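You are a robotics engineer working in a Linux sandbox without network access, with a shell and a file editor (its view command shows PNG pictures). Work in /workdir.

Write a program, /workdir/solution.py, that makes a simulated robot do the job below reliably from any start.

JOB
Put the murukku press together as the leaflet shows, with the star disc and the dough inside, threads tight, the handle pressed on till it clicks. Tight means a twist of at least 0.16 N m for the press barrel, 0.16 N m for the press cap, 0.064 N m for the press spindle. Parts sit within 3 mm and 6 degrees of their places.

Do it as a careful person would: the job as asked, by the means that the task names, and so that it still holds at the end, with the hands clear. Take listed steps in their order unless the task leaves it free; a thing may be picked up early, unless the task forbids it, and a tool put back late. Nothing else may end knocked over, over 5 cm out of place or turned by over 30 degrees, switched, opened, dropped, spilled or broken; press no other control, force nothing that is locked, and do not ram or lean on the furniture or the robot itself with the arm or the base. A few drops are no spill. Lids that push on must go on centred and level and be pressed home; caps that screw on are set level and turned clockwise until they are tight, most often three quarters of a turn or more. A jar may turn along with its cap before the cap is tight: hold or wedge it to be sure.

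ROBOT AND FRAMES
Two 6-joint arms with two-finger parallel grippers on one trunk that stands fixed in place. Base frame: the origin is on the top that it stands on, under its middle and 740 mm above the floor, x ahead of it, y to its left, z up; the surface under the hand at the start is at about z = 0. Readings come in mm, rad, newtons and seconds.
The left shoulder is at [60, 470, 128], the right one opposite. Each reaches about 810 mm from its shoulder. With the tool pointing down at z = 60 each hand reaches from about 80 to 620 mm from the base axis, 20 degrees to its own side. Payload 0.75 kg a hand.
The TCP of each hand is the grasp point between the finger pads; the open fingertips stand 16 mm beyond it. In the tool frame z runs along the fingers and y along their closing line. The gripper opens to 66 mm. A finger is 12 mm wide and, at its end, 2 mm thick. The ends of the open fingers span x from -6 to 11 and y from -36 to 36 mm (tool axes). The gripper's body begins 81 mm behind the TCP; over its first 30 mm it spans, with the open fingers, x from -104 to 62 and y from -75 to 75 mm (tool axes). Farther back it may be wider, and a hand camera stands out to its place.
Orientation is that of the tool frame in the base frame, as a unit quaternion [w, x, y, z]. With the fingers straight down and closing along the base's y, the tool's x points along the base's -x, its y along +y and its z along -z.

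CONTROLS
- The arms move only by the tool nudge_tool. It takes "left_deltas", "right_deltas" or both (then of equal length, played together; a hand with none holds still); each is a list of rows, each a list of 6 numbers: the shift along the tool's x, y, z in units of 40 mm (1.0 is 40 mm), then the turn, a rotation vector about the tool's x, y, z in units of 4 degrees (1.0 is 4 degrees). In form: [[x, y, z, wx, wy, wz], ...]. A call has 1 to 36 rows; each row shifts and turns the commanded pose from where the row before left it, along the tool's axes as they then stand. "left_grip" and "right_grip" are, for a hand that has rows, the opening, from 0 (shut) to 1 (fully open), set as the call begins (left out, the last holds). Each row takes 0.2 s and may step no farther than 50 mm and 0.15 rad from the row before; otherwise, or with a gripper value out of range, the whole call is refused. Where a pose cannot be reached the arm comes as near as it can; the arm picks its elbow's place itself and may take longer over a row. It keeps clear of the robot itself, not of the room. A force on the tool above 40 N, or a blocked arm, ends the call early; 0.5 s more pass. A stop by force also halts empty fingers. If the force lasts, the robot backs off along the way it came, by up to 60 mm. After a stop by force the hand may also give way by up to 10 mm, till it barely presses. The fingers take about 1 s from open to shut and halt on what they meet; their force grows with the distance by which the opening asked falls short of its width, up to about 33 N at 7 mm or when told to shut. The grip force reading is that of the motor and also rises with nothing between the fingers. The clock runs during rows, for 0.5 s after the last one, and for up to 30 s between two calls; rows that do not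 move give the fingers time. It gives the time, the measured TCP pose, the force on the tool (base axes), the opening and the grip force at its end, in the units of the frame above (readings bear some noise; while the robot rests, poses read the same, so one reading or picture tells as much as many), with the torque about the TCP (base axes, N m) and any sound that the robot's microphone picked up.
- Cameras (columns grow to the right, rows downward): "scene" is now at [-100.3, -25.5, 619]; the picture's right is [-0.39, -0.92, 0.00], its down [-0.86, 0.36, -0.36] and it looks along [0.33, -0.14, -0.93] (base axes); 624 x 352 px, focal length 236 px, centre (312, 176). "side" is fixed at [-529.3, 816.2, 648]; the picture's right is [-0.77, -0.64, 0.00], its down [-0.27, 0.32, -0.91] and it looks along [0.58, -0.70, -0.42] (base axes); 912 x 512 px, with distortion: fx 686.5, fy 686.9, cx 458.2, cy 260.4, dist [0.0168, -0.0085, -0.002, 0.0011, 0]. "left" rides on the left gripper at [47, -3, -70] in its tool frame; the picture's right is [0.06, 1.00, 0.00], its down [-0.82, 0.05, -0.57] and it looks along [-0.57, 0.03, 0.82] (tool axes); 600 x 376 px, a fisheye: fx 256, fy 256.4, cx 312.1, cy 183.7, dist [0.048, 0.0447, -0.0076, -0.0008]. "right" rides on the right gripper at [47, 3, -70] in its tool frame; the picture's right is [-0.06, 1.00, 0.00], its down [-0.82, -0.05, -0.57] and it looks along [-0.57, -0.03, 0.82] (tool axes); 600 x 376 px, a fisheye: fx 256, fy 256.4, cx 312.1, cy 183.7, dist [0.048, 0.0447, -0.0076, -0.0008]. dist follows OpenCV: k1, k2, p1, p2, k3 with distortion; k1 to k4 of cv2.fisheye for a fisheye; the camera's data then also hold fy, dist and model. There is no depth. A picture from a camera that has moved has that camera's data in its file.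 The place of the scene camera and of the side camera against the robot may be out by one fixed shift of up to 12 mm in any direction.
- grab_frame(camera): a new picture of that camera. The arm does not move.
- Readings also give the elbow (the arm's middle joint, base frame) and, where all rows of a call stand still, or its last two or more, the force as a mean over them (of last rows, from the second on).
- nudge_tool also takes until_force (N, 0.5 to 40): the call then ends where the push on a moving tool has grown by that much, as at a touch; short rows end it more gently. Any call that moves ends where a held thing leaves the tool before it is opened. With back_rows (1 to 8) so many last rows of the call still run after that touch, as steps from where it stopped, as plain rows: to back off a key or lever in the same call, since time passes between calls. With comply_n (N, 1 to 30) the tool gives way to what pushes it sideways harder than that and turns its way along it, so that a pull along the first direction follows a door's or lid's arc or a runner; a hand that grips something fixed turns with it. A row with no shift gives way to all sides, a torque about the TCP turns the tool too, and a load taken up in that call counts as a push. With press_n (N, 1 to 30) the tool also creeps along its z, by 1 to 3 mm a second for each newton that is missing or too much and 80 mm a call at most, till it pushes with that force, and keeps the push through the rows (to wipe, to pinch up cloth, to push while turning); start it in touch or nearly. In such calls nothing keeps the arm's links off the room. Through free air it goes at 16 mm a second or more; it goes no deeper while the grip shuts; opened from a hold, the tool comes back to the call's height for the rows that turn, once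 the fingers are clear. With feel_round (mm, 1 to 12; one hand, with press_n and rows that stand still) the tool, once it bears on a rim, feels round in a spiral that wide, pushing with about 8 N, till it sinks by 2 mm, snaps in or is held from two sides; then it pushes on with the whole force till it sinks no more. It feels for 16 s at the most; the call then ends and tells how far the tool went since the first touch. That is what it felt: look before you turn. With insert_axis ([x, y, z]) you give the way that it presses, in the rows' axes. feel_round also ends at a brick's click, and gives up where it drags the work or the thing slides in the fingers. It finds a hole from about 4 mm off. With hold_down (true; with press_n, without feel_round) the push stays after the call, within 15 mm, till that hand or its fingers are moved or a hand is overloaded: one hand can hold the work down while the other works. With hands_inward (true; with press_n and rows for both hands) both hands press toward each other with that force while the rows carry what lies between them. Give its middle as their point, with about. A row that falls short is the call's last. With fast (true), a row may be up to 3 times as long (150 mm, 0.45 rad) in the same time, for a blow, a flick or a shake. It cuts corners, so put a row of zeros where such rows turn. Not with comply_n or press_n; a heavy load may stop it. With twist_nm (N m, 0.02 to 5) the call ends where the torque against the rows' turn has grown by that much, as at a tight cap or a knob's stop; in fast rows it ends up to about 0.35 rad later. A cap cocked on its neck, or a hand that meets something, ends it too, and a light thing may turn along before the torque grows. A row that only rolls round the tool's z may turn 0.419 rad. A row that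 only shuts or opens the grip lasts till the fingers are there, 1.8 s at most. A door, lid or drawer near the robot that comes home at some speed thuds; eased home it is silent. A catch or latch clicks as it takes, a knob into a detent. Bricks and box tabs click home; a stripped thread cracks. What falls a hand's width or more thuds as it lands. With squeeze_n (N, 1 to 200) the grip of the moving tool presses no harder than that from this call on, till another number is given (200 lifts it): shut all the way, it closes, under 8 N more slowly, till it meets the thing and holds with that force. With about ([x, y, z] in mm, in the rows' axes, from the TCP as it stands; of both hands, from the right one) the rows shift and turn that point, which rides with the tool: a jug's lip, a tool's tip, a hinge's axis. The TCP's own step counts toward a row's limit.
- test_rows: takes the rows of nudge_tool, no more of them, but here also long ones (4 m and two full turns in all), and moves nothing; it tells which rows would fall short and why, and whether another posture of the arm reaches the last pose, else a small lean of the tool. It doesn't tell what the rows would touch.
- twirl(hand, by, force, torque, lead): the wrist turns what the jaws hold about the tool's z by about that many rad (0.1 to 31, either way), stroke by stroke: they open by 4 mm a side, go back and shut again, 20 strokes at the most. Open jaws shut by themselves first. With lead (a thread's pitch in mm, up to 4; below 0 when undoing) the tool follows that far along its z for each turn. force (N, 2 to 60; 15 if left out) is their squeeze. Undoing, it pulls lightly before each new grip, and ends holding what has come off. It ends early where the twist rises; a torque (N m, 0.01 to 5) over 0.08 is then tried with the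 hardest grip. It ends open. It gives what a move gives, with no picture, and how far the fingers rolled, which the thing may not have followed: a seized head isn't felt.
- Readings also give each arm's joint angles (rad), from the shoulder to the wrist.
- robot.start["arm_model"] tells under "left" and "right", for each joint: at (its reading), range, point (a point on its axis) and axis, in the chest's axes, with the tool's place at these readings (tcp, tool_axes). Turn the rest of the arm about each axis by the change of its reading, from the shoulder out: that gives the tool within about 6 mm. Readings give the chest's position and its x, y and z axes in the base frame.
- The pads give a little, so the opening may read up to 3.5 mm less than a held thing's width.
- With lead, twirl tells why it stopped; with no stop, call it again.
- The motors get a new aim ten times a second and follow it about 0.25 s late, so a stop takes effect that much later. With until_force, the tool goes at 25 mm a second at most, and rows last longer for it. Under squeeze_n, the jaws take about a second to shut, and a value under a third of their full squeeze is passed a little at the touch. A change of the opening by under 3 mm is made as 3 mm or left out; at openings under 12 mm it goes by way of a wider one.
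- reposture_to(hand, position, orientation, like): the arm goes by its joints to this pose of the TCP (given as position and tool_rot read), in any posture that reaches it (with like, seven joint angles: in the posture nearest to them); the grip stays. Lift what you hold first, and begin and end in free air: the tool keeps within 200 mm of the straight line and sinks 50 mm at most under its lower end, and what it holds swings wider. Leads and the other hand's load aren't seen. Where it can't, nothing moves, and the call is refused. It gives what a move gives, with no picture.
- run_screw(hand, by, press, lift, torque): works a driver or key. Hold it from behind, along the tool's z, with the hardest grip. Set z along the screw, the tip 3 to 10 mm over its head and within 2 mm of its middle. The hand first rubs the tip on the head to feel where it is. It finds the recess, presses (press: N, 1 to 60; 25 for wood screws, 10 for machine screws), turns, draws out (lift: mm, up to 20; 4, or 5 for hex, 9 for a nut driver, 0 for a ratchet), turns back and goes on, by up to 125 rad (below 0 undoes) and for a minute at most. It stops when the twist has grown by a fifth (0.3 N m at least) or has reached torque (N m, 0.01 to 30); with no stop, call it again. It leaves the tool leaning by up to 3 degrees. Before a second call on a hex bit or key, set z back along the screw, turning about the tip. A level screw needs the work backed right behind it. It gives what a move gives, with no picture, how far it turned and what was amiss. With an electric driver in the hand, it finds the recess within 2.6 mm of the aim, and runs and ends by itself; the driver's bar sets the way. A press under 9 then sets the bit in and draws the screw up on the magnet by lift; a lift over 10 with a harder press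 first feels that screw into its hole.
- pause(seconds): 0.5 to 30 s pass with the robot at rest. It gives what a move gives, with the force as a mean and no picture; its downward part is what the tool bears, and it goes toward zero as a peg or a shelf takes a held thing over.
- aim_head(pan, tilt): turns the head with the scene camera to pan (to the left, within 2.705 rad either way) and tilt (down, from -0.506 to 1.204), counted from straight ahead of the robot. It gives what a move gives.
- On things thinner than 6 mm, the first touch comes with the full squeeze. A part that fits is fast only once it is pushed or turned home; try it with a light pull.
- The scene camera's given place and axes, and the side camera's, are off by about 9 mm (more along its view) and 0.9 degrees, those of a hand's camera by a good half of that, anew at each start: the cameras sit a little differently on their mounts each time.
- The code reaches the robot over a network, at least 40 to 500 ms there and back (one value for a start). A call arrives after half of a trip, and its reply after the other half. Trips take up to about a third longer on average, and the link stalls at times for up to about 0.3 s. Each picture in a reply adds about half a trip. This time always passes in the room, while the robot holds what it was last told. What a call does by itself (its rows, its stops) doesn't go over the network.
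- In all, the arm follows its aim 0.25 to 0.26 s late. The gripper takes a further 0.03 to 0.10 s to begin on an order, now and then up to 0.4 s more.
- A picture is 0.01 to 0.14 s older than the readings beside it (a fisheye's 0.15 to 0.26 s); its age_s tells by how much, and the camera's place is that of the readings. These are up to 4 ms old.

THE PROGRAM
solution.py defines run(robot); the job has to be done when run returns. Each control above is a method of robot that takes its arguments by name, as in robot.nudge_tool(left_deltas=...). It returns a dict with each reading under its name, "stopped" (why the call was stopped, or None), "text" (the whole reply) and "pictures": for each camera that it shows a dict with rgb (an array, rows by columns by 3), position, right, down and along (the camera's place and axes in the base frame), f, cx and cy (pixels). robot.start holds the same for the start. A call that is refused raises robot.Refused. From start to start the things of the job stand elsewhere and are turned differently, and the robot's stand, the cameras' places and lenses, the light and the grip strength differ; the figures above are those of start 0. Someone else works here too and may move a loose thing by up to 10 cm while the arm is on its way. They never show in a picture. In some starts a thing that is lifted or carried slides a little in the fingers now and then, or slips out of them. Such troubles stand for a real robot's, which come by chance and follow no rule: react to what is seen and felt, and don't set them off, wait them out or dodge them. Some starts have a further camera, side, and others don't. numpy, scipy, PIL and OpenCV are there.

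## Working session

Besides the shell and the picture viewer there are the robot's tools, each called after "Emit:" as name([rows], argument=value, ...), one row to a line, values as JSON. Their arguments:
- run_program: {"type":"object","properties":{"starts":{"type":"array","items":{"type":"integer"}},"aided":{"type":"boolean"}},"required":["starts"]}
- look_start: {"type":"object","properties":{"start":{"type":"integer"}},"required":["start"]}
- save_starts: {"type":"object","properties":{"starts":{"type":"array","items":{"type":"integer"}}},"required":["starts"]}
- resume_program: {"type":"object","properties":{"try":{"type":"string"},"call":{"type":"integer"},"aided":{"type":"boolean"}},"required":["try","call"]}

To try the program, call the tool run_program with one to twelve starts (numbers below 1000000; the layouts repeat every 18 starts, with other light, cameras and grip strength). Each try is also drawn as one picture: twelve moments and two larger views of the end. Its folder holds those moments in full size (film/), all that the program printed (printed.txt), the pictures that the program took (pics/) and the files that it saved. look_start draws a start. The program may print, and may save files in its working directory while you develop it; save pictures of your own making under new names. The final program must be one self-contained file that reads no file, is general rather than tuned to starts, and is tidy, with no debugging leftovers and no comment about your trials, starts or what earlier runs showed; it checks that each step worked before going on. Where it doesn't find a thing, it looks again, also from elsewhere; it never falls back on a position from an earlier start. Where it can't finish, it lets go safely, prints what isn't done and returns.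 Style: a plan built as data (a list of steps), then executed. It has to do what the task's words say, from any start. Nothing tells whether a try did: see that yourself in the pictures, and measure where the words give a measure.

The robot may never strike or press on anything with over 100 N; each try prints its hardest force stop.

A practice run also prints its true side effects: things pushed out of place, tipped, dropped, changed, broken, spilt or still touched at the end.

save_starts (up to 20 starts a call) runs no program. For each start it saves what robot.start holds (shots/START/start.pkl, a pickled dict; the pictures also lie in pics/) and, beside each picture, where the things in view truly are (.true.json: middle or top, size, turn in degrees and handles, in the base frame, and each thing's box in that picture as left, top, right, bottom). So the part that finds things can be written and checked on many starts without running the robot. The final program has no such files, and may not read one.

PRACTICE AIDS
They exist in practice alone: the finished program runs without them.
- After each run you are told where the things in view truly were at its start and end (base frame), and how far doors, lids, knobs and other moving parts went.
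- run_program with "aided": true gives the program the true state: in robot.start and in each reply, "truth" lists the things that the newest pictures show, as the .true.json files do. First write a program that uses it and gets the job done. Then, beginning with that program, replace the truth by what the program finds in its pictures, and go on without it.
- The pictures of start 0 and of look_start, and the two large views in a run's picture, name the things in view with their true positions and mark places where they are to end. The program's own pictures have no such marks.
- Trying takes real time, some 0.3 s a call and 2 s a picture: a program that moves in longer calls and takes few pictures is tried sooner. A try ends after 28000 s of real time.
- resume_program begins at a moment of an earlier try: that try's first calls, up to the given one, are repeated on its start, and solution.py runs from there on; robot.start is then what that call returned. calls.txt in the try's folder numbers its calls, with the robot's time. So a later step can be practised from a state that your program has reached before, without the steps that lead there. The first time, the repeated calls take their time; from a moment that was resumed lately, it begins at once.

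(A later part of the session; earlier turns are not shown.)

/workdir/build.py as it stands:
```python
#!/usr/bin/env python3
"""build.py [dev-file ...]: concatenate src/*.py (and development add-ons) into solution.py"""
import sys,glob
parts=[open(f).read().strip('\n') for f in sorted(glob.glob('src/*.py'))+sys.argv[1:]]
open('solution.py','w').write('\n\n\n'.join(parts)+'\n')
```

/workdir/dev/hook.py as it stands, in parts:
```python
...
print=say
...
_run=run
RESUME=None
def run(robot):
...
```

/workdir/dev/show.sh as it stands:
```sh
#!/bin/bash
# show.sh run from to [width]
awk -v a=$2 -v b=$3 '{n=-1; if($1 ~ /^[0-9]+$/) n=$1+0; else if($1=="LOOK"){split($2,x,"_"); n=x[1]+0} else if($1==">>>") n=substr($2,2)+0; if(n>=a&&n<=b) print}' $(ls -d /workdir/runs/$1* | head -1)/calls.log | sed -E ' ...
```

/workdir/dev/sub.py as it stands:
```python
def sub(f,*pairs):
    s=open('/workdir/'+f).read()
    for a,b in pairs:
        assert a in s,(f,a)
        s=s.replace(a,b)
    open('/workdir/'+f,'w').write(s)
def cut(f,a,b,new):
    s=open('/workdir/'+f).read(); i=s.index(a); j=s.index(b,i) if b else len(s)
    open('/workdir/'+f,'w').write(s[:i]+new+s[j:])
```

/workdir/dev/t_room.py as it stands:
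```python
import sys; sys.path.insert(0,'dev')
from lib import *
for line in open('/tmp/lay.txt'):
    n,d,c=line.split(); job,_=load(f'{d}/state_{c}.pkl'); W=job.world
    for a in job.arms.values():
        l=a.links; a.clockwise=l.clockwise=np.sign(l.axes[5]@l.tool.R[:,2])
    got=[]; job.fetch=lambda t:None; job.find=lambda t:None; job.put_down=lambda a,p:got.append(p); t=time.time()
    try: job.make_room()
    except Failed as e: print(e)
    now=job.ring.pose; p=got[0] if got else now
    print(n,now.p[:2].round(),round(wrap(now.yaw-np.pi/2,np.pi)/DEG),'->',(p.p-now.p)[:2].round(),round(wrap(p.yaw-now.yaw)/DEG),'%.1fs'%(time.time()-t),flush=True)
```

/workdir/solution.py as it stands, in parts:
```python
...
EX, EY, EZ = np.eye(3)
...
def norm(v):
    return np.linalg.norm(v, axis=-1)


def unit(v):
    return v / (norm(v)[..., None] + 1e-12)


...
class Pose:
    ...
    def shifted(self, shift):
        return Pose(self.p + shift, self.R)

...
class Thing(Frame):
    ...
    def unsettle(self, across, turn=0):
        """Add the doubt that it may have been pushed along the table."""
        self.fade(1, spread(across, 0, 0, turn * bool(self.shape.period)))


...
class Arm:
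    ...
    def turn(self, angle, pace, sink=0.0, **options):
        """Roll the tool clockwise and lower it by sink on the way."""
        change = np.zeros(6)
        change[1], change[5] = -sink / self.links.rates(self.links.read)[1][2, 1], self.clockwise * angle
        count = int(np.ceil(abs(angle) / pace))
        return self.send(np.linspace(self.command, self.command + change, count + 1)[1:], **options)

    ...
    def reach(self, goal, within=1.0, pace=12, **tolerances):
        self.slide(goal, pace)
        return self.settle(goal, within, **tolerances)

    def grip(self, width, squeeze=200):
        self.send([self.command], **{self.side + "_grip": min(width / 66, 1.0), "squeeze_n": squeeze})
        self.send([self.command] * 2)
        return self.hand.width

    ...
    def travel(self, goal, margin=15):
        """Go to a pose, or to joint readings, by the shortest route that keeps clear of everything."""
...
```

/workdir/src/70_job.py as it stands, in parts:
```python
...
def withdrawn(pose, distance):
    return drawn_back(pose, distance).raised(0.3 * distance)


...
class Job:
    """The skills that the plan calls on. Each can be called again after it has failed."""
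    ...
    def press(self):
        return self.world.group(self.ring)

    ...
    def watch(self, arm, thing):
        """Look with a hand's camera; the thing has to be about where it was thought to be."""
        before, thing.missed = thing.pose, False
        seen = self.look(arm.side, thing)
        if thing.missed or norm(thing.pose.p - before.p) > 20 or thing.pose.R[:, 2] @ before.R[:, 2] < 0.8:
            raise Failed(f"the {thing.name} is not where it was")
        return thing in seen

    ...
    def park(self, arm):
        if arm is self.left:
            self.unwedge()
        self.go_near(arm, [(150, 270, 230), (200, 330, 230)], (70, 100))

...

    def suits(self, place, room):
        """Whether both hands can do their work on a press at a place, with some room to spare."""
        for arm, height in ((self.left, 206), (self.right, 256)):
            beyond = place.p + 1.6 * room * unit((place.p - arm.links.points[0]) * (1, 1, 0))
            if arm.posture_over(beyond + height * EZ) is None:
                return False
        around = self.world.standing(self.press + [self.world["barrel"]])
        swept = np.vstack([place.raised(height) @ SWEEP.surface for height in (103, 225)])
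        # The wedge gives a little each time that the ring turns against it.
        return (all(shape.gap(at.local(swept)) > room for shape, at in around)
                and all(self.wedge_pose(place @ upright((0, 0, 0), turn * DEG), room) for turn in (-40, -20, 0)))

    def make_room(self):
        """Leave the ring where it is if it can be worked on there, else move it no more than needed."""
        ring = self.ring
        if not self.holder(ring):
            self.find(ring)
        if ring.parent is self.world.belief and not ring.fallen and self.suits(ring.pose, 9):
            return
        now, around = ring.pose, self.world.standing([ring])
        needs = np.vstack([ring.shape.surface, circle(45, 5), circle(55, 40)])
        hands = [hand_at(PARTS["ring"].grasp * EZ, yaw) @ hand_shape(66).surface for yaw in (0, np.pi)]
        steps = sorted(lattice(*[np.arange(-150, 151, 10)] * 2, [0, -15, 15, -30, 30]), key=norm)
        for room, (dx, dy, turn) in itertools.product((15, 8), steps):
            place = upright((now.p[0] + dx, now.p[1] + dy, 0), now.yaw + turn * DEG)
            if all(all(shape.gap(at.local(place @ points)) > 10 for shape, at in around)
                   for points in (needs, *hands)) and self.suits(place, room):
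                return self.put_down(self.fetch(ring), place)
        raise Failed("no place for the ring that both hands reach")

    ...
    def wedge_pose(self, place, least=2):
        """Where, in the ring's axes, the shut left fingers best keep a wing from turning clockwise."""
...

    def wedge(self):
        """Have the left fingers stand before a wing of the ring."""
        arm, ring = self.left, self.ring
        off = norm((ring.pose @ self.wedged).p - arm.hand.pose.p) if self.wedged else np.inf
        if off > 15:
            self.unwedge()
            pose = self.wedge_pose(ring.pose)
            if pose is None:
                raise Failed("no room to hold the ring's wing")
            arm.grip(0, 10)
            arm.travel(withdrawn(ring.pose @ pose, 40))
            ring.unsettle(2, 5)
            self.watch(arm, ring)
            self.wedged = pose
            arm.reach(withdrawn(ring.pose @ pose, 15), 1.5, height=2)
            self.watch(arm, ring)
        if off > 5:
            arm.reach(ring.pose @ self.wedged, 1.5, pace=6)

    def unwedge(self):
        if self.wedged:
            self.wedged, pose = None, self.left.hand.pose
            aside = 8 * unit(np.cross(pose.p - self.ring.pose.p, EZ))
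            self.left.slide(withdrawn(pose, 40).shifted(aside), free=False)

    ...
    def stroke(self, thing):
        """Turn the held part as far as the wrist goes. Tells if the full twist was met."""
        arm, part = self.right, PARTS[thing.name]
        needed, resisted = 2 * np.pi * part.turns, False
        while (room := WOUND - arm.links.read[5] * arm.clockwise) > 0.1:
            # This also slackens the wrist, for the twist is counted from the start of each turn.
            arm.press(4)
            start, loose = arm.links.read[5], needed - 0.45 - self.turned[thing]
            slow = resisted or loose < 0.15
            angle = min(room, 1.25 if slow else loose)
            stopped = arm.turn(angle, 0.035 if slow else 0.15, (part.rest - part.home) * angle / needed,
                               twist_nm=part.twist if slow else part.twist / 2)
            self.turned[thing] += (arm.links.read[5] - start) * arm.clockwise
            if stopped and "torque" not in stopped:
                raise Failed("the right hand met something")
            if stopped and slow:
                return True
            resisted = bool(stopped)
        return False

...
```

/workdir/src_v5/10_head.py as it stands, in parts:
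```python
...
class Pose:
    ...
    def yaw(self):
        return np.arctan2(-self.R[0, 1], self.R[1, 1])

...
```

```bash
cd /workdir && python3 - <<'EOF'
import sys; sys.path.insert(0,'dev')
from sub import *
cut('src/70_job.py','    def wedge(self):','    def unwedge(self):','''    def wedge(self):
        """Have the left fingers stand before a wing of the ring, if there is room for them."""
        arm, ring = self.left, self.ring
        off = norm((ring.pose @ self.wedged).p - arm.hand.pose.p) if self.wedged else np.inf
        if off > 15:
            self.unwedge()
            pose = self.wedge_pose(ring.pose)
            if pose is None:
                return self.park(arm)
            arm.grip(0, 10)
            arm.travel(withdrawn(ring.pose @ pose, 40))
            ring.unsettle(2, 5)
            self.watch(arm, ring)
            self.wedged = pose.shifted(4 * unit(np.cross(EZ, pose.p)))
            arm.reach(withdrawn(ring.pose @ pose, 15), 1.5, height=2)
            self.watch(arm, ring)
            arm.reach(ring.pose @ pose, 2, pace=6)
        if off > 5:
            arm.reach(ring.pose @ self.wedged, 1.5, pace=6)

''')
sub('src/70_job.py',("""            # This also slackens the wrist, for the twist is counted from the start of each turn.
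            arm.press(4)
""","""            # Unwedged, the ring is held by the table's friction. Pressing also slackens the wrist.
            arm.press(4 if self.wedged else 16)
"""),
("""    def suits(self, place, room):
        \"\"\"Whether both hands can do their work on a press at a place, with some room to spare.\"\"\"""","""    def suits(self, place, room, drifts=(-35, -18, 0)):
        \"\"\"Whether both hands can work on a press at a place, also after the ring has drifted round.\"\"\""""),
("        # The wedge gives a little each time that the ring turns against it.\n",""),
("room) for turn in (-40, -20, 0)))","room) for turn in drifts))"),
("[0, -15, 15, -30, 30]), key=norm)","[0, -15, 15, -30, 30, 45, 60]), key=norm)"),
("""        for room, (dx, dy, turn) in itertools.product((15, 8), steps):""","""        for demands, (dx, dy, turn) in itertools.product(((15,), (8,), (8, [0]), (4, [])), steps):"""),
("self.suits(place, room):\n                return self.put_down","self.suits(place, *demands):\n                return self.put_down"))
EOF
OMP_NUM_THREADS=1 python3 dev/t_room.py; ./build.py dev/hook.py && sed -i "s#^RESUME=None#RESUME='/workdir/runs/039_start43/state_355.pkl'#" solution.py
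```

```text
0 [121. -78.] -29 -> [10. 50.] 0 0.8s
1 [119. -11.] -16 -> [0. 0.] 0 0.2s
2 [130. -65.] -5 -> [ 0. 30.] 0 0.3s
3 [130. -53.] -29 -> [ 0. 20.] 0 0.2s
4 [178. -53.] -5 -> [ 0. 30.] 0 0.3s
5 [178. -12.] -7 -> [0. 0.] 0 0.2s
6 [103.  11.] 9 -> [0. 0.] 0 0.2s
7 [109. -30.] -25 -> [10.  0.] 60 2.6s
8 [118. -24.] -11 -> [0. 0.] 0 0.2s
9 [177. -43.] -8 -> [-20.  10.] 0 0.2s
10 [187.  62.] -15 -> [-50. -60.] 0 2.0s
11 [157. -58.] 3 -> [ 0. 30.] 0 0.3s
12 [131. -20.] 35 -> [0. 0.] 0 0.2s
13 [172.  79.] -12 -> [-30. -70.] 0 3.1s
14 [141.  78.] 15 -> [-10. -70.] 15 2.0s
15 [129.  37.] -9 -> [  0. -30.] 15 0.6s
16 [175. -62.] -12 -> [ 0. 30.] 0 0.3s
17 [155.  58.] -7 -> [ 40. -70.] 0 2.3s
```

Emit:
resume_program(try="039_start43", call=355, aided=true)

```text
start 43: the program ran to its end; ended at 996 s after 95 calls; force stops 0; side effects: none; picture: runs/040_start43/film.png
truly, at the start (base frame, mm): press foot ring middle [111.0, -32.0, 12.0], turned -115.0 degrees; star disc middle [-31.0, 216.0, 28.0], turned -100.0 degrees; roll of dough middle [272.0, 318.0, 40.0], turned -103.0 degrees; press piston middle [-9.0, -157.0, 16.0], turned -120.0 degrees; press barrel middle [81.0, 126.0, 53.0], turned -85.0 degrees; press cap middle [-4.0, -250.0, 13.0], turned -113.0 degrees; press spindle middle [123.0, -159.0, 63.0], turned -98.0 degrees; press handle middle [108.0, -273.0, 28.0], turned -98.0 degrees; murukku press leaflet middle [304.0, -102.0, 133.0], turned -90.0 degrees; steel saucer middle [272.0, 318.0, 6.0], turned -103.0 degrees; spindle holder middle [113.0, -233.0, 19.0], turned -98.0 degrees; ribbon disc middle [-46.0, 134.0, 28.0], turned -100.0 degrees; fine-hole disc middle [-17.0, 297.0, 28.0], turned -100.0 degrees
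truly, at the end (base frame, mm): press foot ring middle [99.0, -36.0, 12.0], turned -131.0 degrees; star disc middle [99.0, -36.0, 6.0], turned -58.0 degrees; roll of dough middle [99.0, -37.0, 42.0], turned -179.0 degrees; press piston middle [98.0, -36.0, 93.0], turned -140.0 degrees; press barrel middle [99.0, -36.0, 60.0], turned -95.0 degrees; press cap middle [99.0, -36.0, 115.0], turned 20.0 degrees; press spindle middle [99.0, -36.0, 160.0], turned 42.0 degrees; press handle middle [99.0, -36.0, 214.0], turned -131.0 degrees; spindle holder middle [112.0, -234.0, 19.0], turned -97.0 degrees; steel saucer middle [272.0, 318.0, 6.0], turned -103.0 degrees; murukku press leaflet middle [304.0, -102.0, 133.0], turned -90.0 degrees; fine-hole disc middle [-17.0, 297.0, 28.0], turned -100.0 degrees; disc holder middle [-31.0, 216.0, 13.0], turned -100.0 degrees; ribbon disc middle [-46.0, 134.0, 28.0], turned -100.0 degrees
```

```bash
cd /workdir && dev/show.sh 040_start43 356 420 200 | grep -v '^  L' | grep 'twist\|>>>' | cut -c1-230; cat > dev/e_nowedge.py <<'EOF'
_wp=Job.wedge_pose
Job.wedge_pose=lambda self,place,least=None: None if least is None else _wp(self,place,least)
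EOF
./build.py dev/hook.py dev/e_nowedge.py
```

```text
357 {right: 36, twist_nm: 0.06} t=776.6 p=[95.7,-30.5,201.5] f=[0.7,-1.8,16.7] w=20.9 g=32.9 
358 {right: 3, twist_nm: 0.06} t=777.9 p=[95.6,-30.5,201.1] f=[0.7,-1.0,15.4] w=20.9 g=32.8 
>>> @358 stroke spindle est[ -3.4  -0.8 115.2] t1.4 y20 turned=5.79 | spin@358 [100, -35] yaw73 z117 t0 ring@358 [100, -35] yaw-127 z0 t0
>>> @370 grip_in_press spindle est[  0.   -0.  117.3] t0.2 y20 turned=5.79 | spin@370 [100, -35] yaw73 z117 t0 ring@370 [100, -35] yaw-127 z0 t0
372 {right: 36, twist_nm: 0.06} t=822.4 p=[94.5,-29.3,199.5] f=[-0.7,1.2,14.1] w=20.9 g=33.4 
373 {right: 3, twist_nm: 0.06} t=823.7 p=[95.2,-29.1,199.2] f=[1.2,0.2,15.5] w=20.5 g=32.3 
>>> @373 stroke spindle est[ -0.4   0.5 113.1] t0.2 y49 turned=11.57 | spin@373 [100, -35] yaw102 z114 t0 ring@373 [100, -35] yaw-127 z0 t0
>>> @384 grip_in_press spindle est[  0.    0.  113.6] t0.2 y49 turned=11.57 | spin@384 [100, -35] yaw102 z114 t0 ring@384 [100, -35] yaw-127 z0 t0
386 {right: 36, twist_nm: 0.06} t=865.6 p=[95.5,-30.2,194.7] f=[1.6,0.1,16.2] w=20.5 g=33.0 
387 {right: 3, twist_nm: 0.06} t=866.8 p=[95.7,-30.1,194.4] f=[0.8,0.8,15.5] w=20.5 g=33.0 
>>> @387 stroke spindle est[ -1.4   0.3 109.5] t0.6 y77 turned=17.37 | spin@387 [100, -35] yaw129 z110 t0 ring@387 [100, -35] yaw-127 z0 t0
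>>> @400 grip_in_press spindle est[ -0.   -0.  109.9] t0.2 y77 turned=17.37 | spin@400 [100, -36] yaw129 z110 t0 ring@400 [100, -35] yaw-127 z0 t0
402 {right: 7, twist_nm: 0.06} t=906.4 p=[96.7,-29.9,194.7] f=[2.1,-0.4,16.0] w=20.5 g=32.3 
404 {right: 36, twist_nm: 0.11} t=914.8 p=[96.1,-30.6,194.2] f=[-1.0,1.0,5.2] w=20.5 g=32.7 stopped in row 17 (right hand): the torque grew by the amount asked; the commanded pose is now the measured 
>>> @404 stroke spindle est[ -1.8   0.6 108.5] t0.5 y-10 turned=18.88 | spin@404 [99, -35] yaw42 z109 t0 ring@404 [99, -35] yaw-131 z0 t0
>>> @408 STEP set the handle onto the spindle t=921.8 cpu=4
```

Emit:
run_program(starts=[43], aided=true)

```text
start 43: the program ran to its end; ended at 959 s after 437 calls; force stops 0; side effects: none; picture: runs/041_start43/film.png
truly, at the start (base frame, mm): press foot ring middle [111.0, -32.0, 12.0], turned -115.0 degrees; star disc middle [-31.0, 216.0, 28.0], turned -100.0 degrees; roll of dough middle [272.0, 318.0, 40.0], turned -103.0 degrees; press piston middle [-9.0, -157.0, 16.0], turned -120.0 degrees; press barrel middle [81.0, 126.0, 53.0], turned -85.0 degrees; press cap middle [-4.0, -250.0, 13.0], turned -113.0 degrees; press spindle middle [123.0, -159.0, 63.0], turned -98.0 degrees; press handle middle [108.0, -273.0, 28.0], turned -98.0 degrees; murukku press leaflet middle [304.0, -102.0, 133.0], turned -90.0 degrees; steel saucer middle [272.0, 318.0, 6.0], turned -103.0 degrees; spindle holder middle [113.0, -233.0, 19.0], turned -98.0 degrees; ribbon disc middle [-46.0, 134.0, 28.0], turned -100.0 degrees; fine-hole disc middle [-17.0, 297.0, 28.0], turned -100.0 degrees
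truly, at the end (base frame, mm): press foot ring middle [114.0, -37.0, 12.0], turned -79.0 degrees; star disc middle [115.0, -37.0, 6.0], turned -81.0 degrees; roll of dough middle [114.0, -37.0, 42.0], turned -163.0 degrees; press piston middle [114.0, -37.0, 93.0], turned -151.0 degrees; press barrel middle [114.0, -37.0, 60.0], turned -109.0 degrees; press cap middle [114.0, -37.0, 115.0], turned 6.0 degrees; press spindle middle [114.0, -37.0, 160.0], turned 59.0 degrees; press handle middle [114.0, -37.0, 214.0], turned -79.0 degrees; spindle holder middle [113.0, -233.0, 19.0], turned -98.0 degrees; steel saucer middle [272.0, 318.0, 6.0], turned -103.0 degrees; murukku press leaflet middle [304.0, -102.0, 133.0], turned -90.0 degrees; fine-hole disc middle [-17.0, 297.0, 28.0], turned -100.0 degrees; disc holder middle [-31.0, 216.0, 13.0], turned -100.0 degrees; ribbon disc middle [-46.0, 134.0, 28.0], turned -100.0 degrees
@437 The press is assembled.
```

```bash
cd /workdir && grep -h '>>> @[0-9]* \(make_room\|set_on\|stroke\|press_home\)\|the torque grew' runs/041_start43/calls.log | cut -c1-210
```

```text
>>> @119 set_on barrel est[ 0.  0. 11.] t0.2 y-125 turned=0.00 | barr@119 [120, -34] yaw-85 z11 t0 ring@119 [120, -34] yaw-55 z0 t0
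>>> @130 stroke barrel est[ 0.4 -0.2  6.4] t0.4 y-97 turned=5.80 | barr@130 [119, -33] yaw-57 z9 t0 ring@130 [119, -33] yaw-55 z0 t0
>>> @147 stroke barrel est[ 0.6 -0.4  3.9] t0.3 y-70 turned=11.59 | barr@147 [118, -34] yaw-25 z8 t0 ring@147 [118, -34] yaw-54 z0 t0
164 nudge {right: 36, twist_nm: 0.25} t=361.2 p=[111.8,-29.0,99.6] f=[-0.1,0.9,3.6] t=[-0.19,-0.11,-0.17] w=48.6 g=32.3 stopped in row 19 (right hand): the torque grew by the amount asked; the commanded pose is
>>> @164 stroke barrel est[0.5 3.3 3. ] t1.2 y-132 turned=12.67 | barr@164 [116, -34] yaw-89 z7 t0 ring@164 [116, -34] yaw-63 z0 t0
>>> @271 set_on cap est[  0.4  -1.3 106.1] t0.1 y18 turned=0.00 | cap@271 [116, -34] yaw22 z106 t0 ring@271 [116, -34] yaw-62 z0 t0
>>> @274 stroke cap est[  0.   -1.  103.8] t0.5 y59 turned=5.56 | cap@274 [116, -35] yaw64 z104 t0 ring@274 [116, -35] yaw-65 z0 t0
>>> @292 stroke cap est[  0.3   0.5 101.7] t0.6 y87 turned=11.36 | cap@292 [116, -36] yaw91 z103 t0 ring@292 [116, -36] yaw-65 z0 t0
309 nudge {right: 36, twist_nm: 0.25} t=670.1 p=[111.2,-31.6,115.8] f=[0.5,0.5,2.4] t=[-0.05,-0.02,-0.15] w=57.8 g=31.9 stopped in row 23 (right hand): the torque grew by the amount asked; the commanded pose is
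>>> @309 stroke cap est[-0.1  0.9 98.3] t0.3 y4 turned=12.82 | cap@309 [114, -36] yaw7 z102 t0 ring@309 [114, -36] yaw-78 z0 t0
>>> @340 set_on spindle est[ -0.5   0.3 119.8] t0.1 y-43 turned=0.00 | spin@340 [114, -37] yaw59 z121 t0 ring@340 [114, -37] yaw-78 z0 t0
>>> @343 stroke spindle est[ -1.3   1.8 115.5] t0.7 y-1 turned=5.56 | spin@343 [114, -37] yaw101 z117 t0 ring@343 [114, -37] yaw-78 z0 t0
>>> @359 stroke spindle est[ -0.4   0.8 113.1] t0.5 y27 turned=11.34 | spin@359 [114, -37] yaw130 z114 t0 ring@359 [114, -37] yaw-78 z0 t0
>>> @374 stroke spindle est[ -0.7   1.4 109.2] t0.8 y56 turned=17.13 | spin@374 [114, -37] yaw158 z110 t0 ring@374 [114, -37] yaw-78 z0 t0
391 nudge {right: 36, twist_nm: 0.11} t=879.4 p=[108.6,-31.9,196.1] f=[0.9,0.1,4.1] t=[-0.11,-0.04,-0.16] w=20.5 g=32.8 stopped in row 16 (right hand): the torque grew by the amount asked; the commanded pose is
>>> @391 stroke spindle est[ -1.7   0.3 108.1] t0.5 y-43 turned=18.86 | spin@391 [114, -37] yaw59 z109 t0 ring@391 [114, -37] yaw-79 z0 t0
>>> @427 set_on handle est[ -0.6   0.8 197.6] t0.2 y-0 turned=0.00 | hand@427 [114, -38] yaw-79 z198 t0 ring@427 [114, -37] yaw-79 z0 t0
```

```bash
cd /workdir && cat > dev/turns.py <<'EOF'
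import sys,re,glob
for d in sorted(g for a in sys.argv[1:] for g in glob.glob(f'/workdir/runs/{a}*')):
    first={}; last={}; ring=[]
    for l in open(d+'/calls.log'):
        m=re.match(r'>>> @\d+ (set_on|stroke) (\w+) .*turned=([\d.]+) \| \w+@\d+ \[.*?\] yaw(-?\d+) .*ring@\d+ \[.*?\] yaw(-?\d+)',l)
        if m:
            k,n,t,y,r=m.groups(); rel=int(y)-int(r); ring.append(int(r))
            if k=='set_on' and float(t)==0: first[n]=rel
            if k=='stroke': last[n]=(rel,float(t))
    print(d[-11:],' '.join(f'{n} {(first[n]-last[n][0]+180)%360-180:+d} ({last[n][1]})' for n in last if n in first),'drift',ring[-1]-ring[0] if ring else '')
EOF
python3 dev/turns.py 039 041 030
```

```text
030_start18 barrel -1 (12.87) cap +0 (12.74) spindle +0 (18.97) drift -32
030_start19 barrel -6 (12.67) cap -7 (12.57) spindle +0 (18.95) drift -24
030_start20 barrel -7 (12.62) cap -7 (12.71) spindle -2 (18.97) drift -27
030_start24 barrel -3 (12.79) cap -5 (12.64) spindle -1 (18.95) drift -26
030_start27 barrel -8 (12.58) cap -5 (12.73) spindle -1 (19.04) drift -31
030_start29 barrel -5 (12.79) cap -6 (12.59) spindle +0 (18.91) drift -21
030_start31 barrel -7 (12.72) cap -8 (12.54) spindle +15 (19.3) drift -20
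030_start33 barrel +1 (12.97) cap +0 (12.7) spindle -2 (19.06) drift -29
039_start36 barrel -2 (12.86) cap -9 (12.56) spindle -1 (18.94) drift -34
039_start37 barrel -8 (12.68) cap -7 (12.65) spindle -1 (19.0) drift -36
039_start38 barrel +0 (12.81) cap -7 (12.72) spindle +15 (19.26) drift -33
039_start39 barrel +0 (12.82) cap -7 (12.65) spindle +0 (18.95) drift -27
039_start40 barrel -5 (12.77) cap -5 (12.86) spindle +1 (19.04) drift -51
039_start41 barrel -5 (12.65) cap -5 (12.73) spindle +0 (19.11) drift -35
039_start42 barrel -7 (12.66) cap -4 (12.63) spindle +0 (18.88) drift -22
039_start43 barrel -6 (12.61) cap -5 (12.65) drift -12
039_start44 barrel -5 (12.69) cap -5 (12.54) spindle +0 (18.87) drift -15
041_start43 barrel -4 (12.67) cap -1 (12.82) spindle -1 (18.86) drift -24
```

```bash
cd /workdir && ./build.py dev/hook.py && cp -r src src_v6
```

```text
(no output)
```

Emit:
run_program(starts=[45,46,47,48,49,50,51,52,53,61], aided=true)

```text
start 45: the program ran to its end; ended at 696 s after 295 calls; force stops 0; side effects: none; picture: runs/042_start45/film.png
truly, at the start (base frame, mm): press foot ring middle [176.0, -45.0, 12.0], turned -98.0 degrees; star disc middle [68.0, 202.0, 28.0], turned -91.0 degrees; roll of dough middle [203.0, 308.0, 40.0], turned -87.0 degrees; press piston middle [-10.0, -218.0, 16.0], turned -92.0 degrees; press barrel middle [213.0, 99.0, 53.0], turned -108.0 degrees; press cap middle [39.0, -300.0, 13.0], turned -60.0 degrees; press spindle middle [211.0, -174.0, 63.0], turned -100.0 degrees; press handle middle [190.0, -287.0, 28.0], turned -100.0 degrees; murukku press leaflet middle [445.0, 36.0, 133.0], turned -79.0 degrees; spindle holder middle [198.0, -247.0, 19.0], turned -100.0 degrees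; steel saucer middle [203.0, 308.0, 6.0], turned -87.0 degrees; ribbon disc middle [67.0, 119.0, 28.0], turned -91.0 degrees; disc holder middle [68.0, 202.0, 13.0], turned -91.0 degrees; fine-hole disc middle [69.0, 285.0, 28.0], turned -91.0 degrees
truly, at the end (base frame, mm): press foot ring middle [108.0, -41.0, 12.0], turned -104.0 degrees; star disc middle [107.0, -40.0, 6.0], turned -100.0 degrees; roll of dough middle [108.0, -39.0, 42.0], turned -132.0 degrees; press piston middle [108.0, -22.0, 128.0], turned -105.0 degrees; press barrel middle [108.0, -41.0, 60.0], turned -129.0 degrees; press cap middle [39.0, -300.0, 13.0], turned -60.0 degrees; press spindle middle [211.0, -174.0, 63.0], turned -100.0 degrees; press handle middle [190.0, -287.0, 28.0], turned -100.0 degrees; steel saucer middle [203.0, 308.0, 6.0], turned -87.0 degrees; spindle holder middle [198.0, -247.0, 19.0], turned -100.0 degrees; fine-hole disc middle [69.0, 285.0, 28.0], turned -91.0 degrees; disc holder middle [68.0, 202.0, 13.0], turned -91.0 degrees; ribbon disc middle [67.0, 119.0, 28.0], turned -91.0 degrees; murukku press leaflet middle [445.0, 36.0, 133.0], turned -79.0 degrees
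@18 stand the ring where both hands reach it: the ring is not where it was
@38 lay the star disc into the ring: the disc slipped out of the left hand
@241 put the piston onto the dough: the piston slipped out of the right hand
@252 put the piston onto the dough: the piston does not sit in its place
@257 put the piston onto the dough: the piston does not sit in its place
@262 put the piston onto the dough: the piston does not sit in its place
@267 put the piston onto the dough: the piston does not sit in its place
@273 put the piston onto the dough: the piston does not sit in its place
@278 put the piston onto the dough: the piston does not sit in its place
@283 put the piston onto the dough: the piston does not sit in its place
@288 put the piston onto the dough: the piston does not sit in its place
@293 put the piston onto the dough: the piston does not sit in its place
@295 Not done: put the piston onto the dough; set the cap onto the barrel; tighten the cap; set the spind

start 46: the program ran to its end; ended at 1052 s after 506 calls; force stops 0; side effects: none; picture: runs/042_start46/film.png
truly, at the start (base frame, mm): press foot ring middle [188.0, 62.0, 12.0], turned -105.0 degrees; star disc middle [29.0, 210.0, 28.0], turned -81.0 degrees; roll of dough middle [323.0, 367.0, 40.0], turned -119.0 degrees; press piston middle [98.0, -90.0, 16.0], turned -120.0 degrees; press barrel middle [209.0, 195.0, 53.0], turned -83.0 degrees; press cap middle [-39.0, -184.0, 13.0], turned -93.0 degrees; press spindle middle [219.0, -72.0, 63.0], turned -102.0 degrees; press handle middle [196.0, -185.0, 28.0], turned -102.0 degrees; steel saucer middle [323.0, 367.0, 6.0], turned -119.0 degrees; murukku press leaflet middle [414.0, 23.0, 133.0], turned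 -96.0 degrees; fine-hole disc middle [16.0, 292.0, 28.0], turned -81.0 degrees; spindle holder middle [204.0, -146.0, 19.0], turned -102.0 degrees; disc holder middle [29.0, 210.0, 13.0], turned -81.0 degrees; ribbon disc middle [42.0, 128.0, 28.0], turned -81.0 degrees
truly, at the end (base frame, mm): press foot ring middle [131.0, 3.0, 12.0], turned -114.0 degrees; star disc middle [130.0, 3.0, 6.0], turned -75.0 degrees; roll of dough middle [131.0, 3.0, 42.0], turned 171.0 degrees; press piston middle [131.0, 3.0, 93.0], turned -149.0 degrees; press barrel middle [131.0, 3.0, 60.0], turned -121.0 degrees; press cap middle [131.0, 3.0, 115.0], turned 22.0 degrees; press spindle middle [131.0, 3.0, 160.0], turned 29.0 degrees; press handle middle [131.0, 3.0, 213.0], turned 66.0 degrees; fine-hole disc middle [16.0, 292.0, 28.0], turned -81.0 degrees; spindle holder middle [204.0, -148.0, 19.0], turned -102.0 degrees; disc holder middle [29.0, 210.0, 13.0], turned -81.0 degrees; ribbon disc middle [42.0, 128.0, 28.0], turned -81.0 degrees; steel saucer middle [323.0, 367.0, 6.0], turned -119.0 degrees; murukku press leaflet middle [414.0, 23.0, 133.0], turned -96.0 degrees
@506 The press is assembled.

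start 47: the program ran to its end; ended at 1040 s after 496 calls; force stops 0; side effects: none; picture: runs/042_start47/film.png
truly, at the start (base frame, mm): press foot ring middle [158.0, -60.0, 12.0], turned -87.0 degrees; star disc middle [30.0, 230.0, 28.0], turned -91.0 degrees; roll of dough middle [280.0, 225.0, 40.0], turned -61.0 degrees; press piston middle [16.0, -155.0, 16.0], turned -115.0 degrees; press barrel middle [209.0, 74.0, 53.0], turned -66.0 degrees; press cap middle [-8.0, -297.0, 13.0], turned -78.0 degrees; press spindle middle [206.0, -201.0, 63.0], turned -103.0 degrees; press handle middle [179.0, -313.0, 28.0], turned -103.0 degrees; murukku press leaflet middle [427.0, -145.0, 133.0], turned -87.0 degrees; spindle holder middle [189.0, -274.0, 19.0], turned -103.0 degrees; steel saucer middle [280.0, 225.0, 6.0], turned -61.0 degrees; ribbon disc middle [29.0, 147.0, 28.0], turned -91.0 degrees; disc holder middle [30.0, 230.0, 13.0], turned -91.0 degrees; fine-hole disc middle [32.0, 313.0, 28.0], turned -91.0 degrees
truly, at the end (base frame, mm): press foot ring middle [152.0, -29.0, 12.0], turned 73.0 degrees; star disc middle [152.0, -29.0, 6.0], turned -80.0 degrees; roll of dough middle [152.0, -30.0, 42.0], turned -64.0 degrees; press piston middle [152.0, -29.0, 93.0], turned -155.0 degrees; press barrel middle [152.0, -29.0, 60.0], turned -85.0 degrees; press cap middle [152.0, -29.0, 115.0], turned 43.0 degrees; press spindle middle [152.0, -29.0, 160.0], turned 74.0 degrees; press handle middle [152.0, -29.0, 213.0], turned -107.0 degrees; spindle holder middle [187.0, -277.0, 19.0], turned -103.0 degrees; fine-hole disc middle [32.0, 313.0, 28.0], turned -91.0 degrees; disc holder middle [30.0, 230.0,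 13.0], turned -91.0 degrees; steel saucer middle [280.0, 225.0, 6.0], turned -61.0 degrees; ribbon disc middle [29.0, 147.0, 28.0], turned -91.0 degrees; murukku press leaflet middle [427.0, -145.0, 133.0], turned -87.0 degrees
@496 The press is assembled.

start 48: the program ran to its end; ended at 988 s after 451 calls; force stops 0; side effects: none; picture: runs/042_start48/film.png
truly, at the start (base frame, mm): press foot ring middle [128.0, -19.0, 12.0], turned -54.0 degrees; star disc middle [7.0, 208.0, 28.0], turned -94.0 degrees; roll of dough middle [167.0, 305.0, 40.0], turned -91.0 degrees; press piston middle [-74.0, -104.0, 16.0], turned -104.0 degrees; press barrel middle [206.0, 176.0, 53.0], turned -78.0 degrees; press cap middle [-2.0, -304.0, 13.0], turned -120.0 degrees; press spindle middle [199.0, -159.0, 63.0], turned -119.0 degrees; press handle middle [143.0, -259.0, 28.0], turned -119.0 degrees; murukku press leaflet middle [416.0, -52.0, 133.0], turned -102.0 degrees; spindle holder middle [163.0, -224.0, 19.0], turned -119.0 degrees; ribbon disc middle [2.0, 125.0, 28.0], turned -94.0 degrees; steel saucer middle [167.0, 305.0, 6.0], turned -91.0 degrees; disc holder middle [7.0, 208.0, 13.0], turned -94.0 degrees; fine-hole disc middle [12.0, 291.0, 28.0], turned -94.0 degrees
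truly, at the end (base frame, mm): press foot ring middle [115.0, -25.0, 12.0], turned -70.0 degrees; star disc middle [115.0, -25.0, 6.0], turned -62.0 degrees; roll of dough middle [116.0, -25.0, 42.0], turned -143.0 degrees; press piston middle [115.0, -25.0, 93.0], turned 129.0 degrees; press barrel middle [115.0, -25.0, 60.0], turned -102.0 degrees; press cap middle [115.0, -25.0, 115.0], turned 17.0 degrees; press spindle middle [115.0, -25.0, 160.0], turned 45.0 degrees; press handle middle [115.0, -25.0, 214.0], turned -70.0 degrees; spindle holder middle [162.0, -225.0, 19.0], turned -119.0 degrees; steel saucer middle [167.0, 305.0, 6.0], turned -91.0 degrees; fine-hole disc middle [12.0, 291.0, 28.0], turned -94.0 degrees; disc holder middle [7.0, 208.0, 13.0], turned -94.0 degrees; ribbon disc middle [2.0, 125.0, 28.0], turned -94.0 degrees; murukku press leaflet middle [416.0, -52.0, 133.0], turned -102.0 degrees
@451 The press is assembled.

start 49: the program ran to its end; ended at 1062 s after 511 calls; force stops 0; side effects: none; picture: runs/042_start49/film.png
truly, at the start (base frame, mm): press foot ring middle [169.0, 73.0, 12.0], turned -102.0 degrees; star disc middle [-21.0, 226.0, 28.0], turned -84.0 degrees; roll of dough middle [246.0, 301.0, 40.0], turned -103.0 degrees; press piston middle [-24.0, -90.0, 16.0], turned -110.0 degrees; press barrel middle [105.0, 241.0, 53.0], turned -105.0 degrees; press cap middle [-21.0, -201.0, 13.0], turned -77.0 degrees; press spindle middle [189.0, -138.0, 63.0], turned -89.0 degrees; press handle middle [191.0, -253.0, 28.0], turned -89.0 degrees; murukku press leaflet middle [411.0, -70.0, 133.0], turned -100.0 degrees; steel saucer middle [246.0, 301.0, 6.0], turned -103.0 degrees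; spindle holder middle [190.0, -213.0, 19.0], turned -89.0 degrees; ribbon disc middle [-13.0, 144.0, 28.0], turned -84.0 degrees; fine-hole disc middle [-29.0, 309.0, 28.0], turned -84.0 degrees; disc holder middle [-21.0, 226.0, 13.0], turned -84.0 degrees
truly, at the end (base frame, mm): press foot ring middle [139.0, 7.0, 12.0], turned -117.0 degrees; star disc middle [140.0, 6.0, 6.0], turned -76.0 degrees; roll of dough middle [140.0, 8.0, 42.0], turned -140.0 degrees; press piston middle [139.0, 8.0, 93.0], turned 126.0 degrees; press barrel middle [139.0, 7.0, 60.0], turned -117.0 degrees; press cap middle [139.0, 7.0, 115.0], turned 54.0 degrees; press spindle middle [139.0, 7.0, 160.0], turned 85.0 degrees; press handle middle [139.0, 7.0, 214.0], turned 67.0 degrees; spindle holder middle [190.0, -214.0, 19.0], turned -89.0 degrees; steel saucer middle [246.0, 301.0, 6.0], turned -103.0 degrees; fine-hole disc middle [-29.0, 309.0, 28.0], turned -84.0 degrees; disc holder middle [-21.0, 226.0, 13.0], turned -84.0 degrees; ribbon disc middle [-13.0, 144.0, 28.0], turned -84.0 degrees; murukku press leaflet middle [411.0, -70.0, 133.0], turned -100.0 degrees
@511 The press is assembled.

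start 50: the program ran to its end; ended at 1168 s after 490 calls; force stops 0; side effects: none; picture: runs/042_start50/film.png
truly, at the start (base frame, mm): press foot ring middle [143.0, 78.0, 12.0], turned -75.0 degrees; star disc middle [29.0, 229.0, 28.0], turned -87.0 degrees; roll of dough middle [231.0, 350.0, 40.0], turned -105.0 degrees; press piston middle [20.0, -100.0, 16.0], turned -65.0 degrees; press barrel middle [222.0, 223.0, 53.0], turned -67.0 degrees; press cap middle [31.0, -232.0, 13.0], turned -127.0 degrees; press spindle middle [145.0, -99.0, 63.0], turned -94.0 degrees; press handle middle [136.0, -214.0, 28.0], turned -94.0 degrees; steel saucer middle [231.0, 350.0, 6.0], turned -105.0 degrees; murukku press leaflet middle [426.0, -81.0, 133.0], turned -107.0 degrees; fine-hole disc middle [25.0, 312.0, 28.0], turned -87.0 degrees; spindle holder middle [139.0, -174.0, 19.0], turned -94.0 degrees
truly, at the end (base frame, mm): press foot ring middle [117.0, 10.0, 12.0], turned -90.0 degrees; star disc middle [117.0, 9.0, 6.0], turned -74.0 degrees; roll of dough middle [117.0, 8.0, 42.0], turned -160.0 degrees; press piston middle [117.0, 9.0, 93.0], turned -54.0 degrees; press barrel middle [117.0, 10.0, 60.0], turned -112.0 degrees; press cap middle [117.0, 10.0, 115.0], turned -21.0 degrees; press spindle middle [117.0, 10.0, 160.0], turned 45.0 degrees; press handle middle [117.0, 10.0, 213.0], turned -90.0 degrees; fine-hole disc middle [25.0, 312.0, 28.0], turned -87.0 degrees; spindle holder middle [139.0, -176.0, 19.0], turned -94.0 degrees; steel saucer middle [231.0, 350.0, 6.0], turned -105.0 degrees; disc holder middle [29.0, 229.0, 13.0], turned -87.0 degrees; ribbon disc middle [34.0, 146.0, 28.0], turned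 -87.0 degrees; murukku press leaflet middle [426.0, -81.0, 133.0], turned -107.0 degrees
@490 The press is assembled.

start 51: the program ran to its end; ended at 1199 s after 527 calls; force stops 0; side effects: none; picture: runs/042_start51/film.png
truly, at the start (base frame, mm): press foot ring middle [127.0, 33.0, 12.0], turned -99.0 degrees; star disc middle [-8.0, 238.0, 28.0], turned -80.0 degrees; roll of dough middle [225.0, 325.0, 40.0], turned -71.0 degrees; press piston middle [-32.0, -91.0, 16.0], turned -109.0 degrees; press barrel middle [224.0, 168.0, 53.0], turned -78.0 degrees; press cap middle [116.0, -144.0, 13.0], turned -94.0 degrees; press spindle middle [244.0, -10.0, 63.0], turned -83.0 degrees; press handle middle [257.0, -124.0, 28.0], turned -83.0 degrees; murukku press leaflet middle [435.0, 109.0, 133.0], turned -88.0 degrees; spindle holder middle [253.0, -84.0, 19.0], turned -83.0 degrees; steel saucer middle [225.0, 325.0, 6.0], turned -71.0 degrees; ribbon disc middle [6.0, 156.0, 28.0], turned -80.0 degrees; fine-hole disc middle [-22.0, 320.0, 28.0], turned -80.0 degrees; disc holder middle [-8.0, 238.0, 13.0], turned -80.0 degrees
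truly, at the end (base frame, mm): press foot ring middle [109.0, 6.0, 12.0], turned -111.0 degrees; star disc middle [108.0, 6.0, 6.0], turned -48.0 degrees; roll of dough middle [110.0, 6.0, 42.0], turned -133.0 degrees; press piston middle [110.0, 6.0, 93.0], turned -135.0 degrees; press barrel middle [109.0, 6.0, 60.0], turned -112.0 degrees; press cap middle [109.0, 6.0, 115.0], turned 19.0 degrees; press spindle middle [109.0, 6.0, 160.0], turned 93.0 degrees; press handle middle [109.0, 6.0, 214.0], turned 69.0 degrees; steel saucer middle [225.0, 325.0, 6.0], turned -71.0 degrees; ribbon disc middle [6.0, 156.0, 28.0], turned -80.0 degrees; fine-hole disc middle [-22.0, 320.0, 28.0], turned -80.0 degrees; disc holder middle [-8.0, 238.0, 13.0], turned -80.0 degrees; spindle holder middle [252.0, -86.0, 19.0], turned -83.0 degrees; murukku press leaflet middle [435.0, 109.0, 133.0], turned -88.0 degrees
@527 The press is assembled.

start 52: the program ran to its end; ended at 1266 s after 523 calls; force stops 0; side effects: none; picture: runs/042_start52/film.png
truly, at the start (base frame, mm): press foot ring middle [172.0, -61.0, 12.0], turned -102.0 degrees; star disc middle [9.0, 209.0, 28.0], turned -75.0 degrees; roll of dough middle [255.0, 292.0, 40.0], turned -87.0 degrees; press piston middle [-10.0, -133.0, 16.0], turned -77.0 degrees; press barrel middle [216.0, 133.0, 53.0], turned -58.0 degrees; press cap middle [123.0, -190.0, 13.0], turned -71.0 degrees; press spindle middle [228.0, -214.0, 63.0], turned -74.0 degrees; press handle middle [259.0, -325.0, 28.0], turned -74.0 degrees; murukku press leaflet middle [437.0, 4.0, 133.0], turned -90.0 degrees; steel saucer middle [255.0, 292.0, 6.0], turned -87.0 degrees; spindle holder middle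 [248.0, -286.0, 19.0], turned -74.0 degrees; ribbon disc middle [31.0, 129.0, 28.0], turned -75.0 degrees; disc holder middle [9.0, 209.0, 13.0], turned -75.0 degrees; fine-hole disc middle [-13.0, 289.0, 28.0], turned -75.0 degrees
truly, at the end (base frame, mm): press foot ring middle [175.0, -33.0, 12.0], turned -111.0 degrees; star disc middle [174.0, -33.0, 6.0], turned -56.0 degrees; roll of dough middle [173.0, -33.0, 42.0], turned -102.0 degrees; press piston middle [175.0, -34.0, 93.0], turned -62.0 degrees; press barrel middle [175.0, -33.0, 60.0], turned -75.0 degrees; press cap middle [175.0, -33.0, 115.0], turned 97.0 degrees; press spindle middle [175.0, -33.0, 160.0], turned 106.0 degrees; press handle middle [175.0, -33.0, 214.0], turned -110.0 degrees; steel saucer middle [255.0, 292.0, 6.0], turned -87.0 degrees; spindle holder middle [247.0, -288.0, 19.0], turned -74.0 degrees; fine-hole disc middle [-13.0, 289.0, 28.0], turned -75.0 degrees; disc holder middle [9.0, 209.0, 13.0], turned -75.0 degrees; ribbon disc middle [31.0, 129.0, 28.0], turned -75.0 degrees; murukku press leaflet middle [437.0, 4.0, 133.0], turned -90.0 degrees
@285 set the cap onto the barrel: the cap is not where it was
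@523 The press is assembled.

start 53: the program ran to its end; ended at 1114 s after 480 calls; force stops 0; side effects: none; picture: runs/042_start53/film.png
truly, at the start (base frame, mm): press foot ring middle [160.0, 57.0, 12.0], turned -97.0 degrees; star disc middle [6.0, 237.0, 28.0], turned -88.0 degrees; roll of dough middle [217.0, 403.0, 40.0], turned -70.0 degrees; press piston middle [127.0, -53.0, 16.0], turned -84.0 degrees; press barrel middle [161.0, 212.0, 53.0], turned -73.0 degrees; press cap middle [43.0, -238.0, 13.0], turned -64.0 degrees; press spindle middle [238.0, -164.0, 63.0], turned -109.0 degrees; press handle middle [200.0, -273.0, 28.0], turned -109.0 degrees; steel saucer middle [217.0, 403.0, 6.0], turned -70.0 degrees; spindle holder middle [213.0, -235.0, 19.0], turned -109.0 degrees; murukku press leaflet middle [456.0, 140.0, 133.0], turned -103.0 degrees
truly, at the end (base frame, mm): press foot ring middle [188.0, -9.0, 12.0], turned -112.0 degrees; star disc middle [188.0, -9.0, 6.0], turned -74.0 degrees; roll of dough middle [188.0, -8.0, 42.0], turned -141.0 degrees; press piston middle [187.0, -10.0, 93.0], turned -65.0 degrees; press barrel middle [188.0, -9.0, 60.0], turned -96.0 degrees; press cap middle [188.0, -9.0, 115.0], turned 83.0 degrees; press spindle middle [188.0, -9.0, 160.0], turned 55.0 degrees; press handle middle [188.0, -9.0, 214.0], turned -111.0 degrees; spindle holder middle [212.0, -236.0, 19.0], turned -109.0 degrees; fine-hole disc middle [3.0, 320.0, 28.0], turned -88.0 degrees; disc holder middle [6.0, 237.0, 13.0], turned -88.0 degrees; steel saucer middle [217.0, 403.0, 6.0], turned -70.0 degrees; ribbon disc middle [8.0, 154.0, 28.0], turned -88.0 degrees; murukku press leaflet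 middle [456.0, 140.0, 133.0], turned -103.0 degrees
@480 The press is assembled.

start 61: the program ran to its end; ended at 32 s after 11 calls; force stops 0; side effects: none; picture: runs/042_start61/film.png
truly, at the start (base frame, mm): press foot ring middle [111.0, -32.0, 12.0], turned -115.0 degrees; star disc middle [-32.0, 216.0, 28.0], turned -100.0 degrees; roll of dough middle [272.0, 318.0, 40.0], turned -103.0 degrees; press piston middle [-9.0, -157.0, 16.0], turned -120.0 degrees; press barrel middle [80.0, 126.0, 53.0], turned -85.0 degrees; press cap middle [-4.0, -250.0, 13.0], turned -113.0 degrees; press spindle middle [123.0, -159.0, 63.0], turned -98.0 degrees; press handle middle [108.0, -273.0, 28.0], turned -98.0 degrees; murukku press leaflet middle [304.0, -102.0, 133.0], turned -90.0 degrees; steel saucer middle [272.0, 318.0, 6.0], turned -103.0 degrees; spindle holder middle [113.0, -233.0, 19.0], turned -98.0 degrees
truly, at the end (base frame, mm): press foot ring middle [111.0, -32.0, 12.0], turned -115.0 degrees; star disc middle [-32.0, 216.0, 28.0], turned -100.0 degrees; roll of dough middle [272.0, 318.0, 40.0], turned -103.0 degrees; press piston middle [-9.0, -157.0, 16.0], turned -120.0 degrees; press barrel middle [80.0, 126.0, 53.0], turned -85.0 degrees; press cap middle [-4.0, -250.0, 13.0], turned -113.0 degrees; press spindle middle [123.0, -159.0, 63.0], turned -98.0 degrees; press handle middle [108.0, -273.0, 28.0], turned -98.0 degrees; murukku press leaflet middle [304.0, -102.0, 133.0], turned -90.0 degrees; steel saucer middle [272.0, 318.0, 6.0], turned -103.0 degrees; fine-hole disc middle [-17.0, 297.0, 28.0], turned -100.0 degrees; disc holder middle [-32.0, 216.0, 13.0], turned -100.0 degrees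; ribbon disc middle [-46.0, 134.0, 28.0], turned -100.0 degrees; spindle holder middle [113.0, -233.0, 19.0], turned -98.0 degrees
@2 find the parts: no clear way for the right hand to [ 150. -270.  230.]
@3 find the parts: no clear way for the right hand to [ 200. -330.  230.]
@4 find the parts: no clear way for the right hand to [ 150. -270.  230.]
@5 find the parts: no clear way for the right hand to [ 200. -330.  230.]
@6 find the parts: no clear way for the right hand to [ 150. -270.  230.]
@7 find the parts: no clear way for the right hand to [ 200. -330.  230.]
@8 find the parts: no clear way for the right hand to [ 150. -270.  230.]
@9 find the parts: no clear way for the right hand to [ 200. -330.  230.]
@10 find the parts: no clear way for the right hand to [ 150. -270.  230.]
@11 find the parts: no clear way for the right hand to [ 200. -330.  230.]
@11 Not done: find the parts; stand the ring where both hands reach it; lay the star disc into the ring;
```

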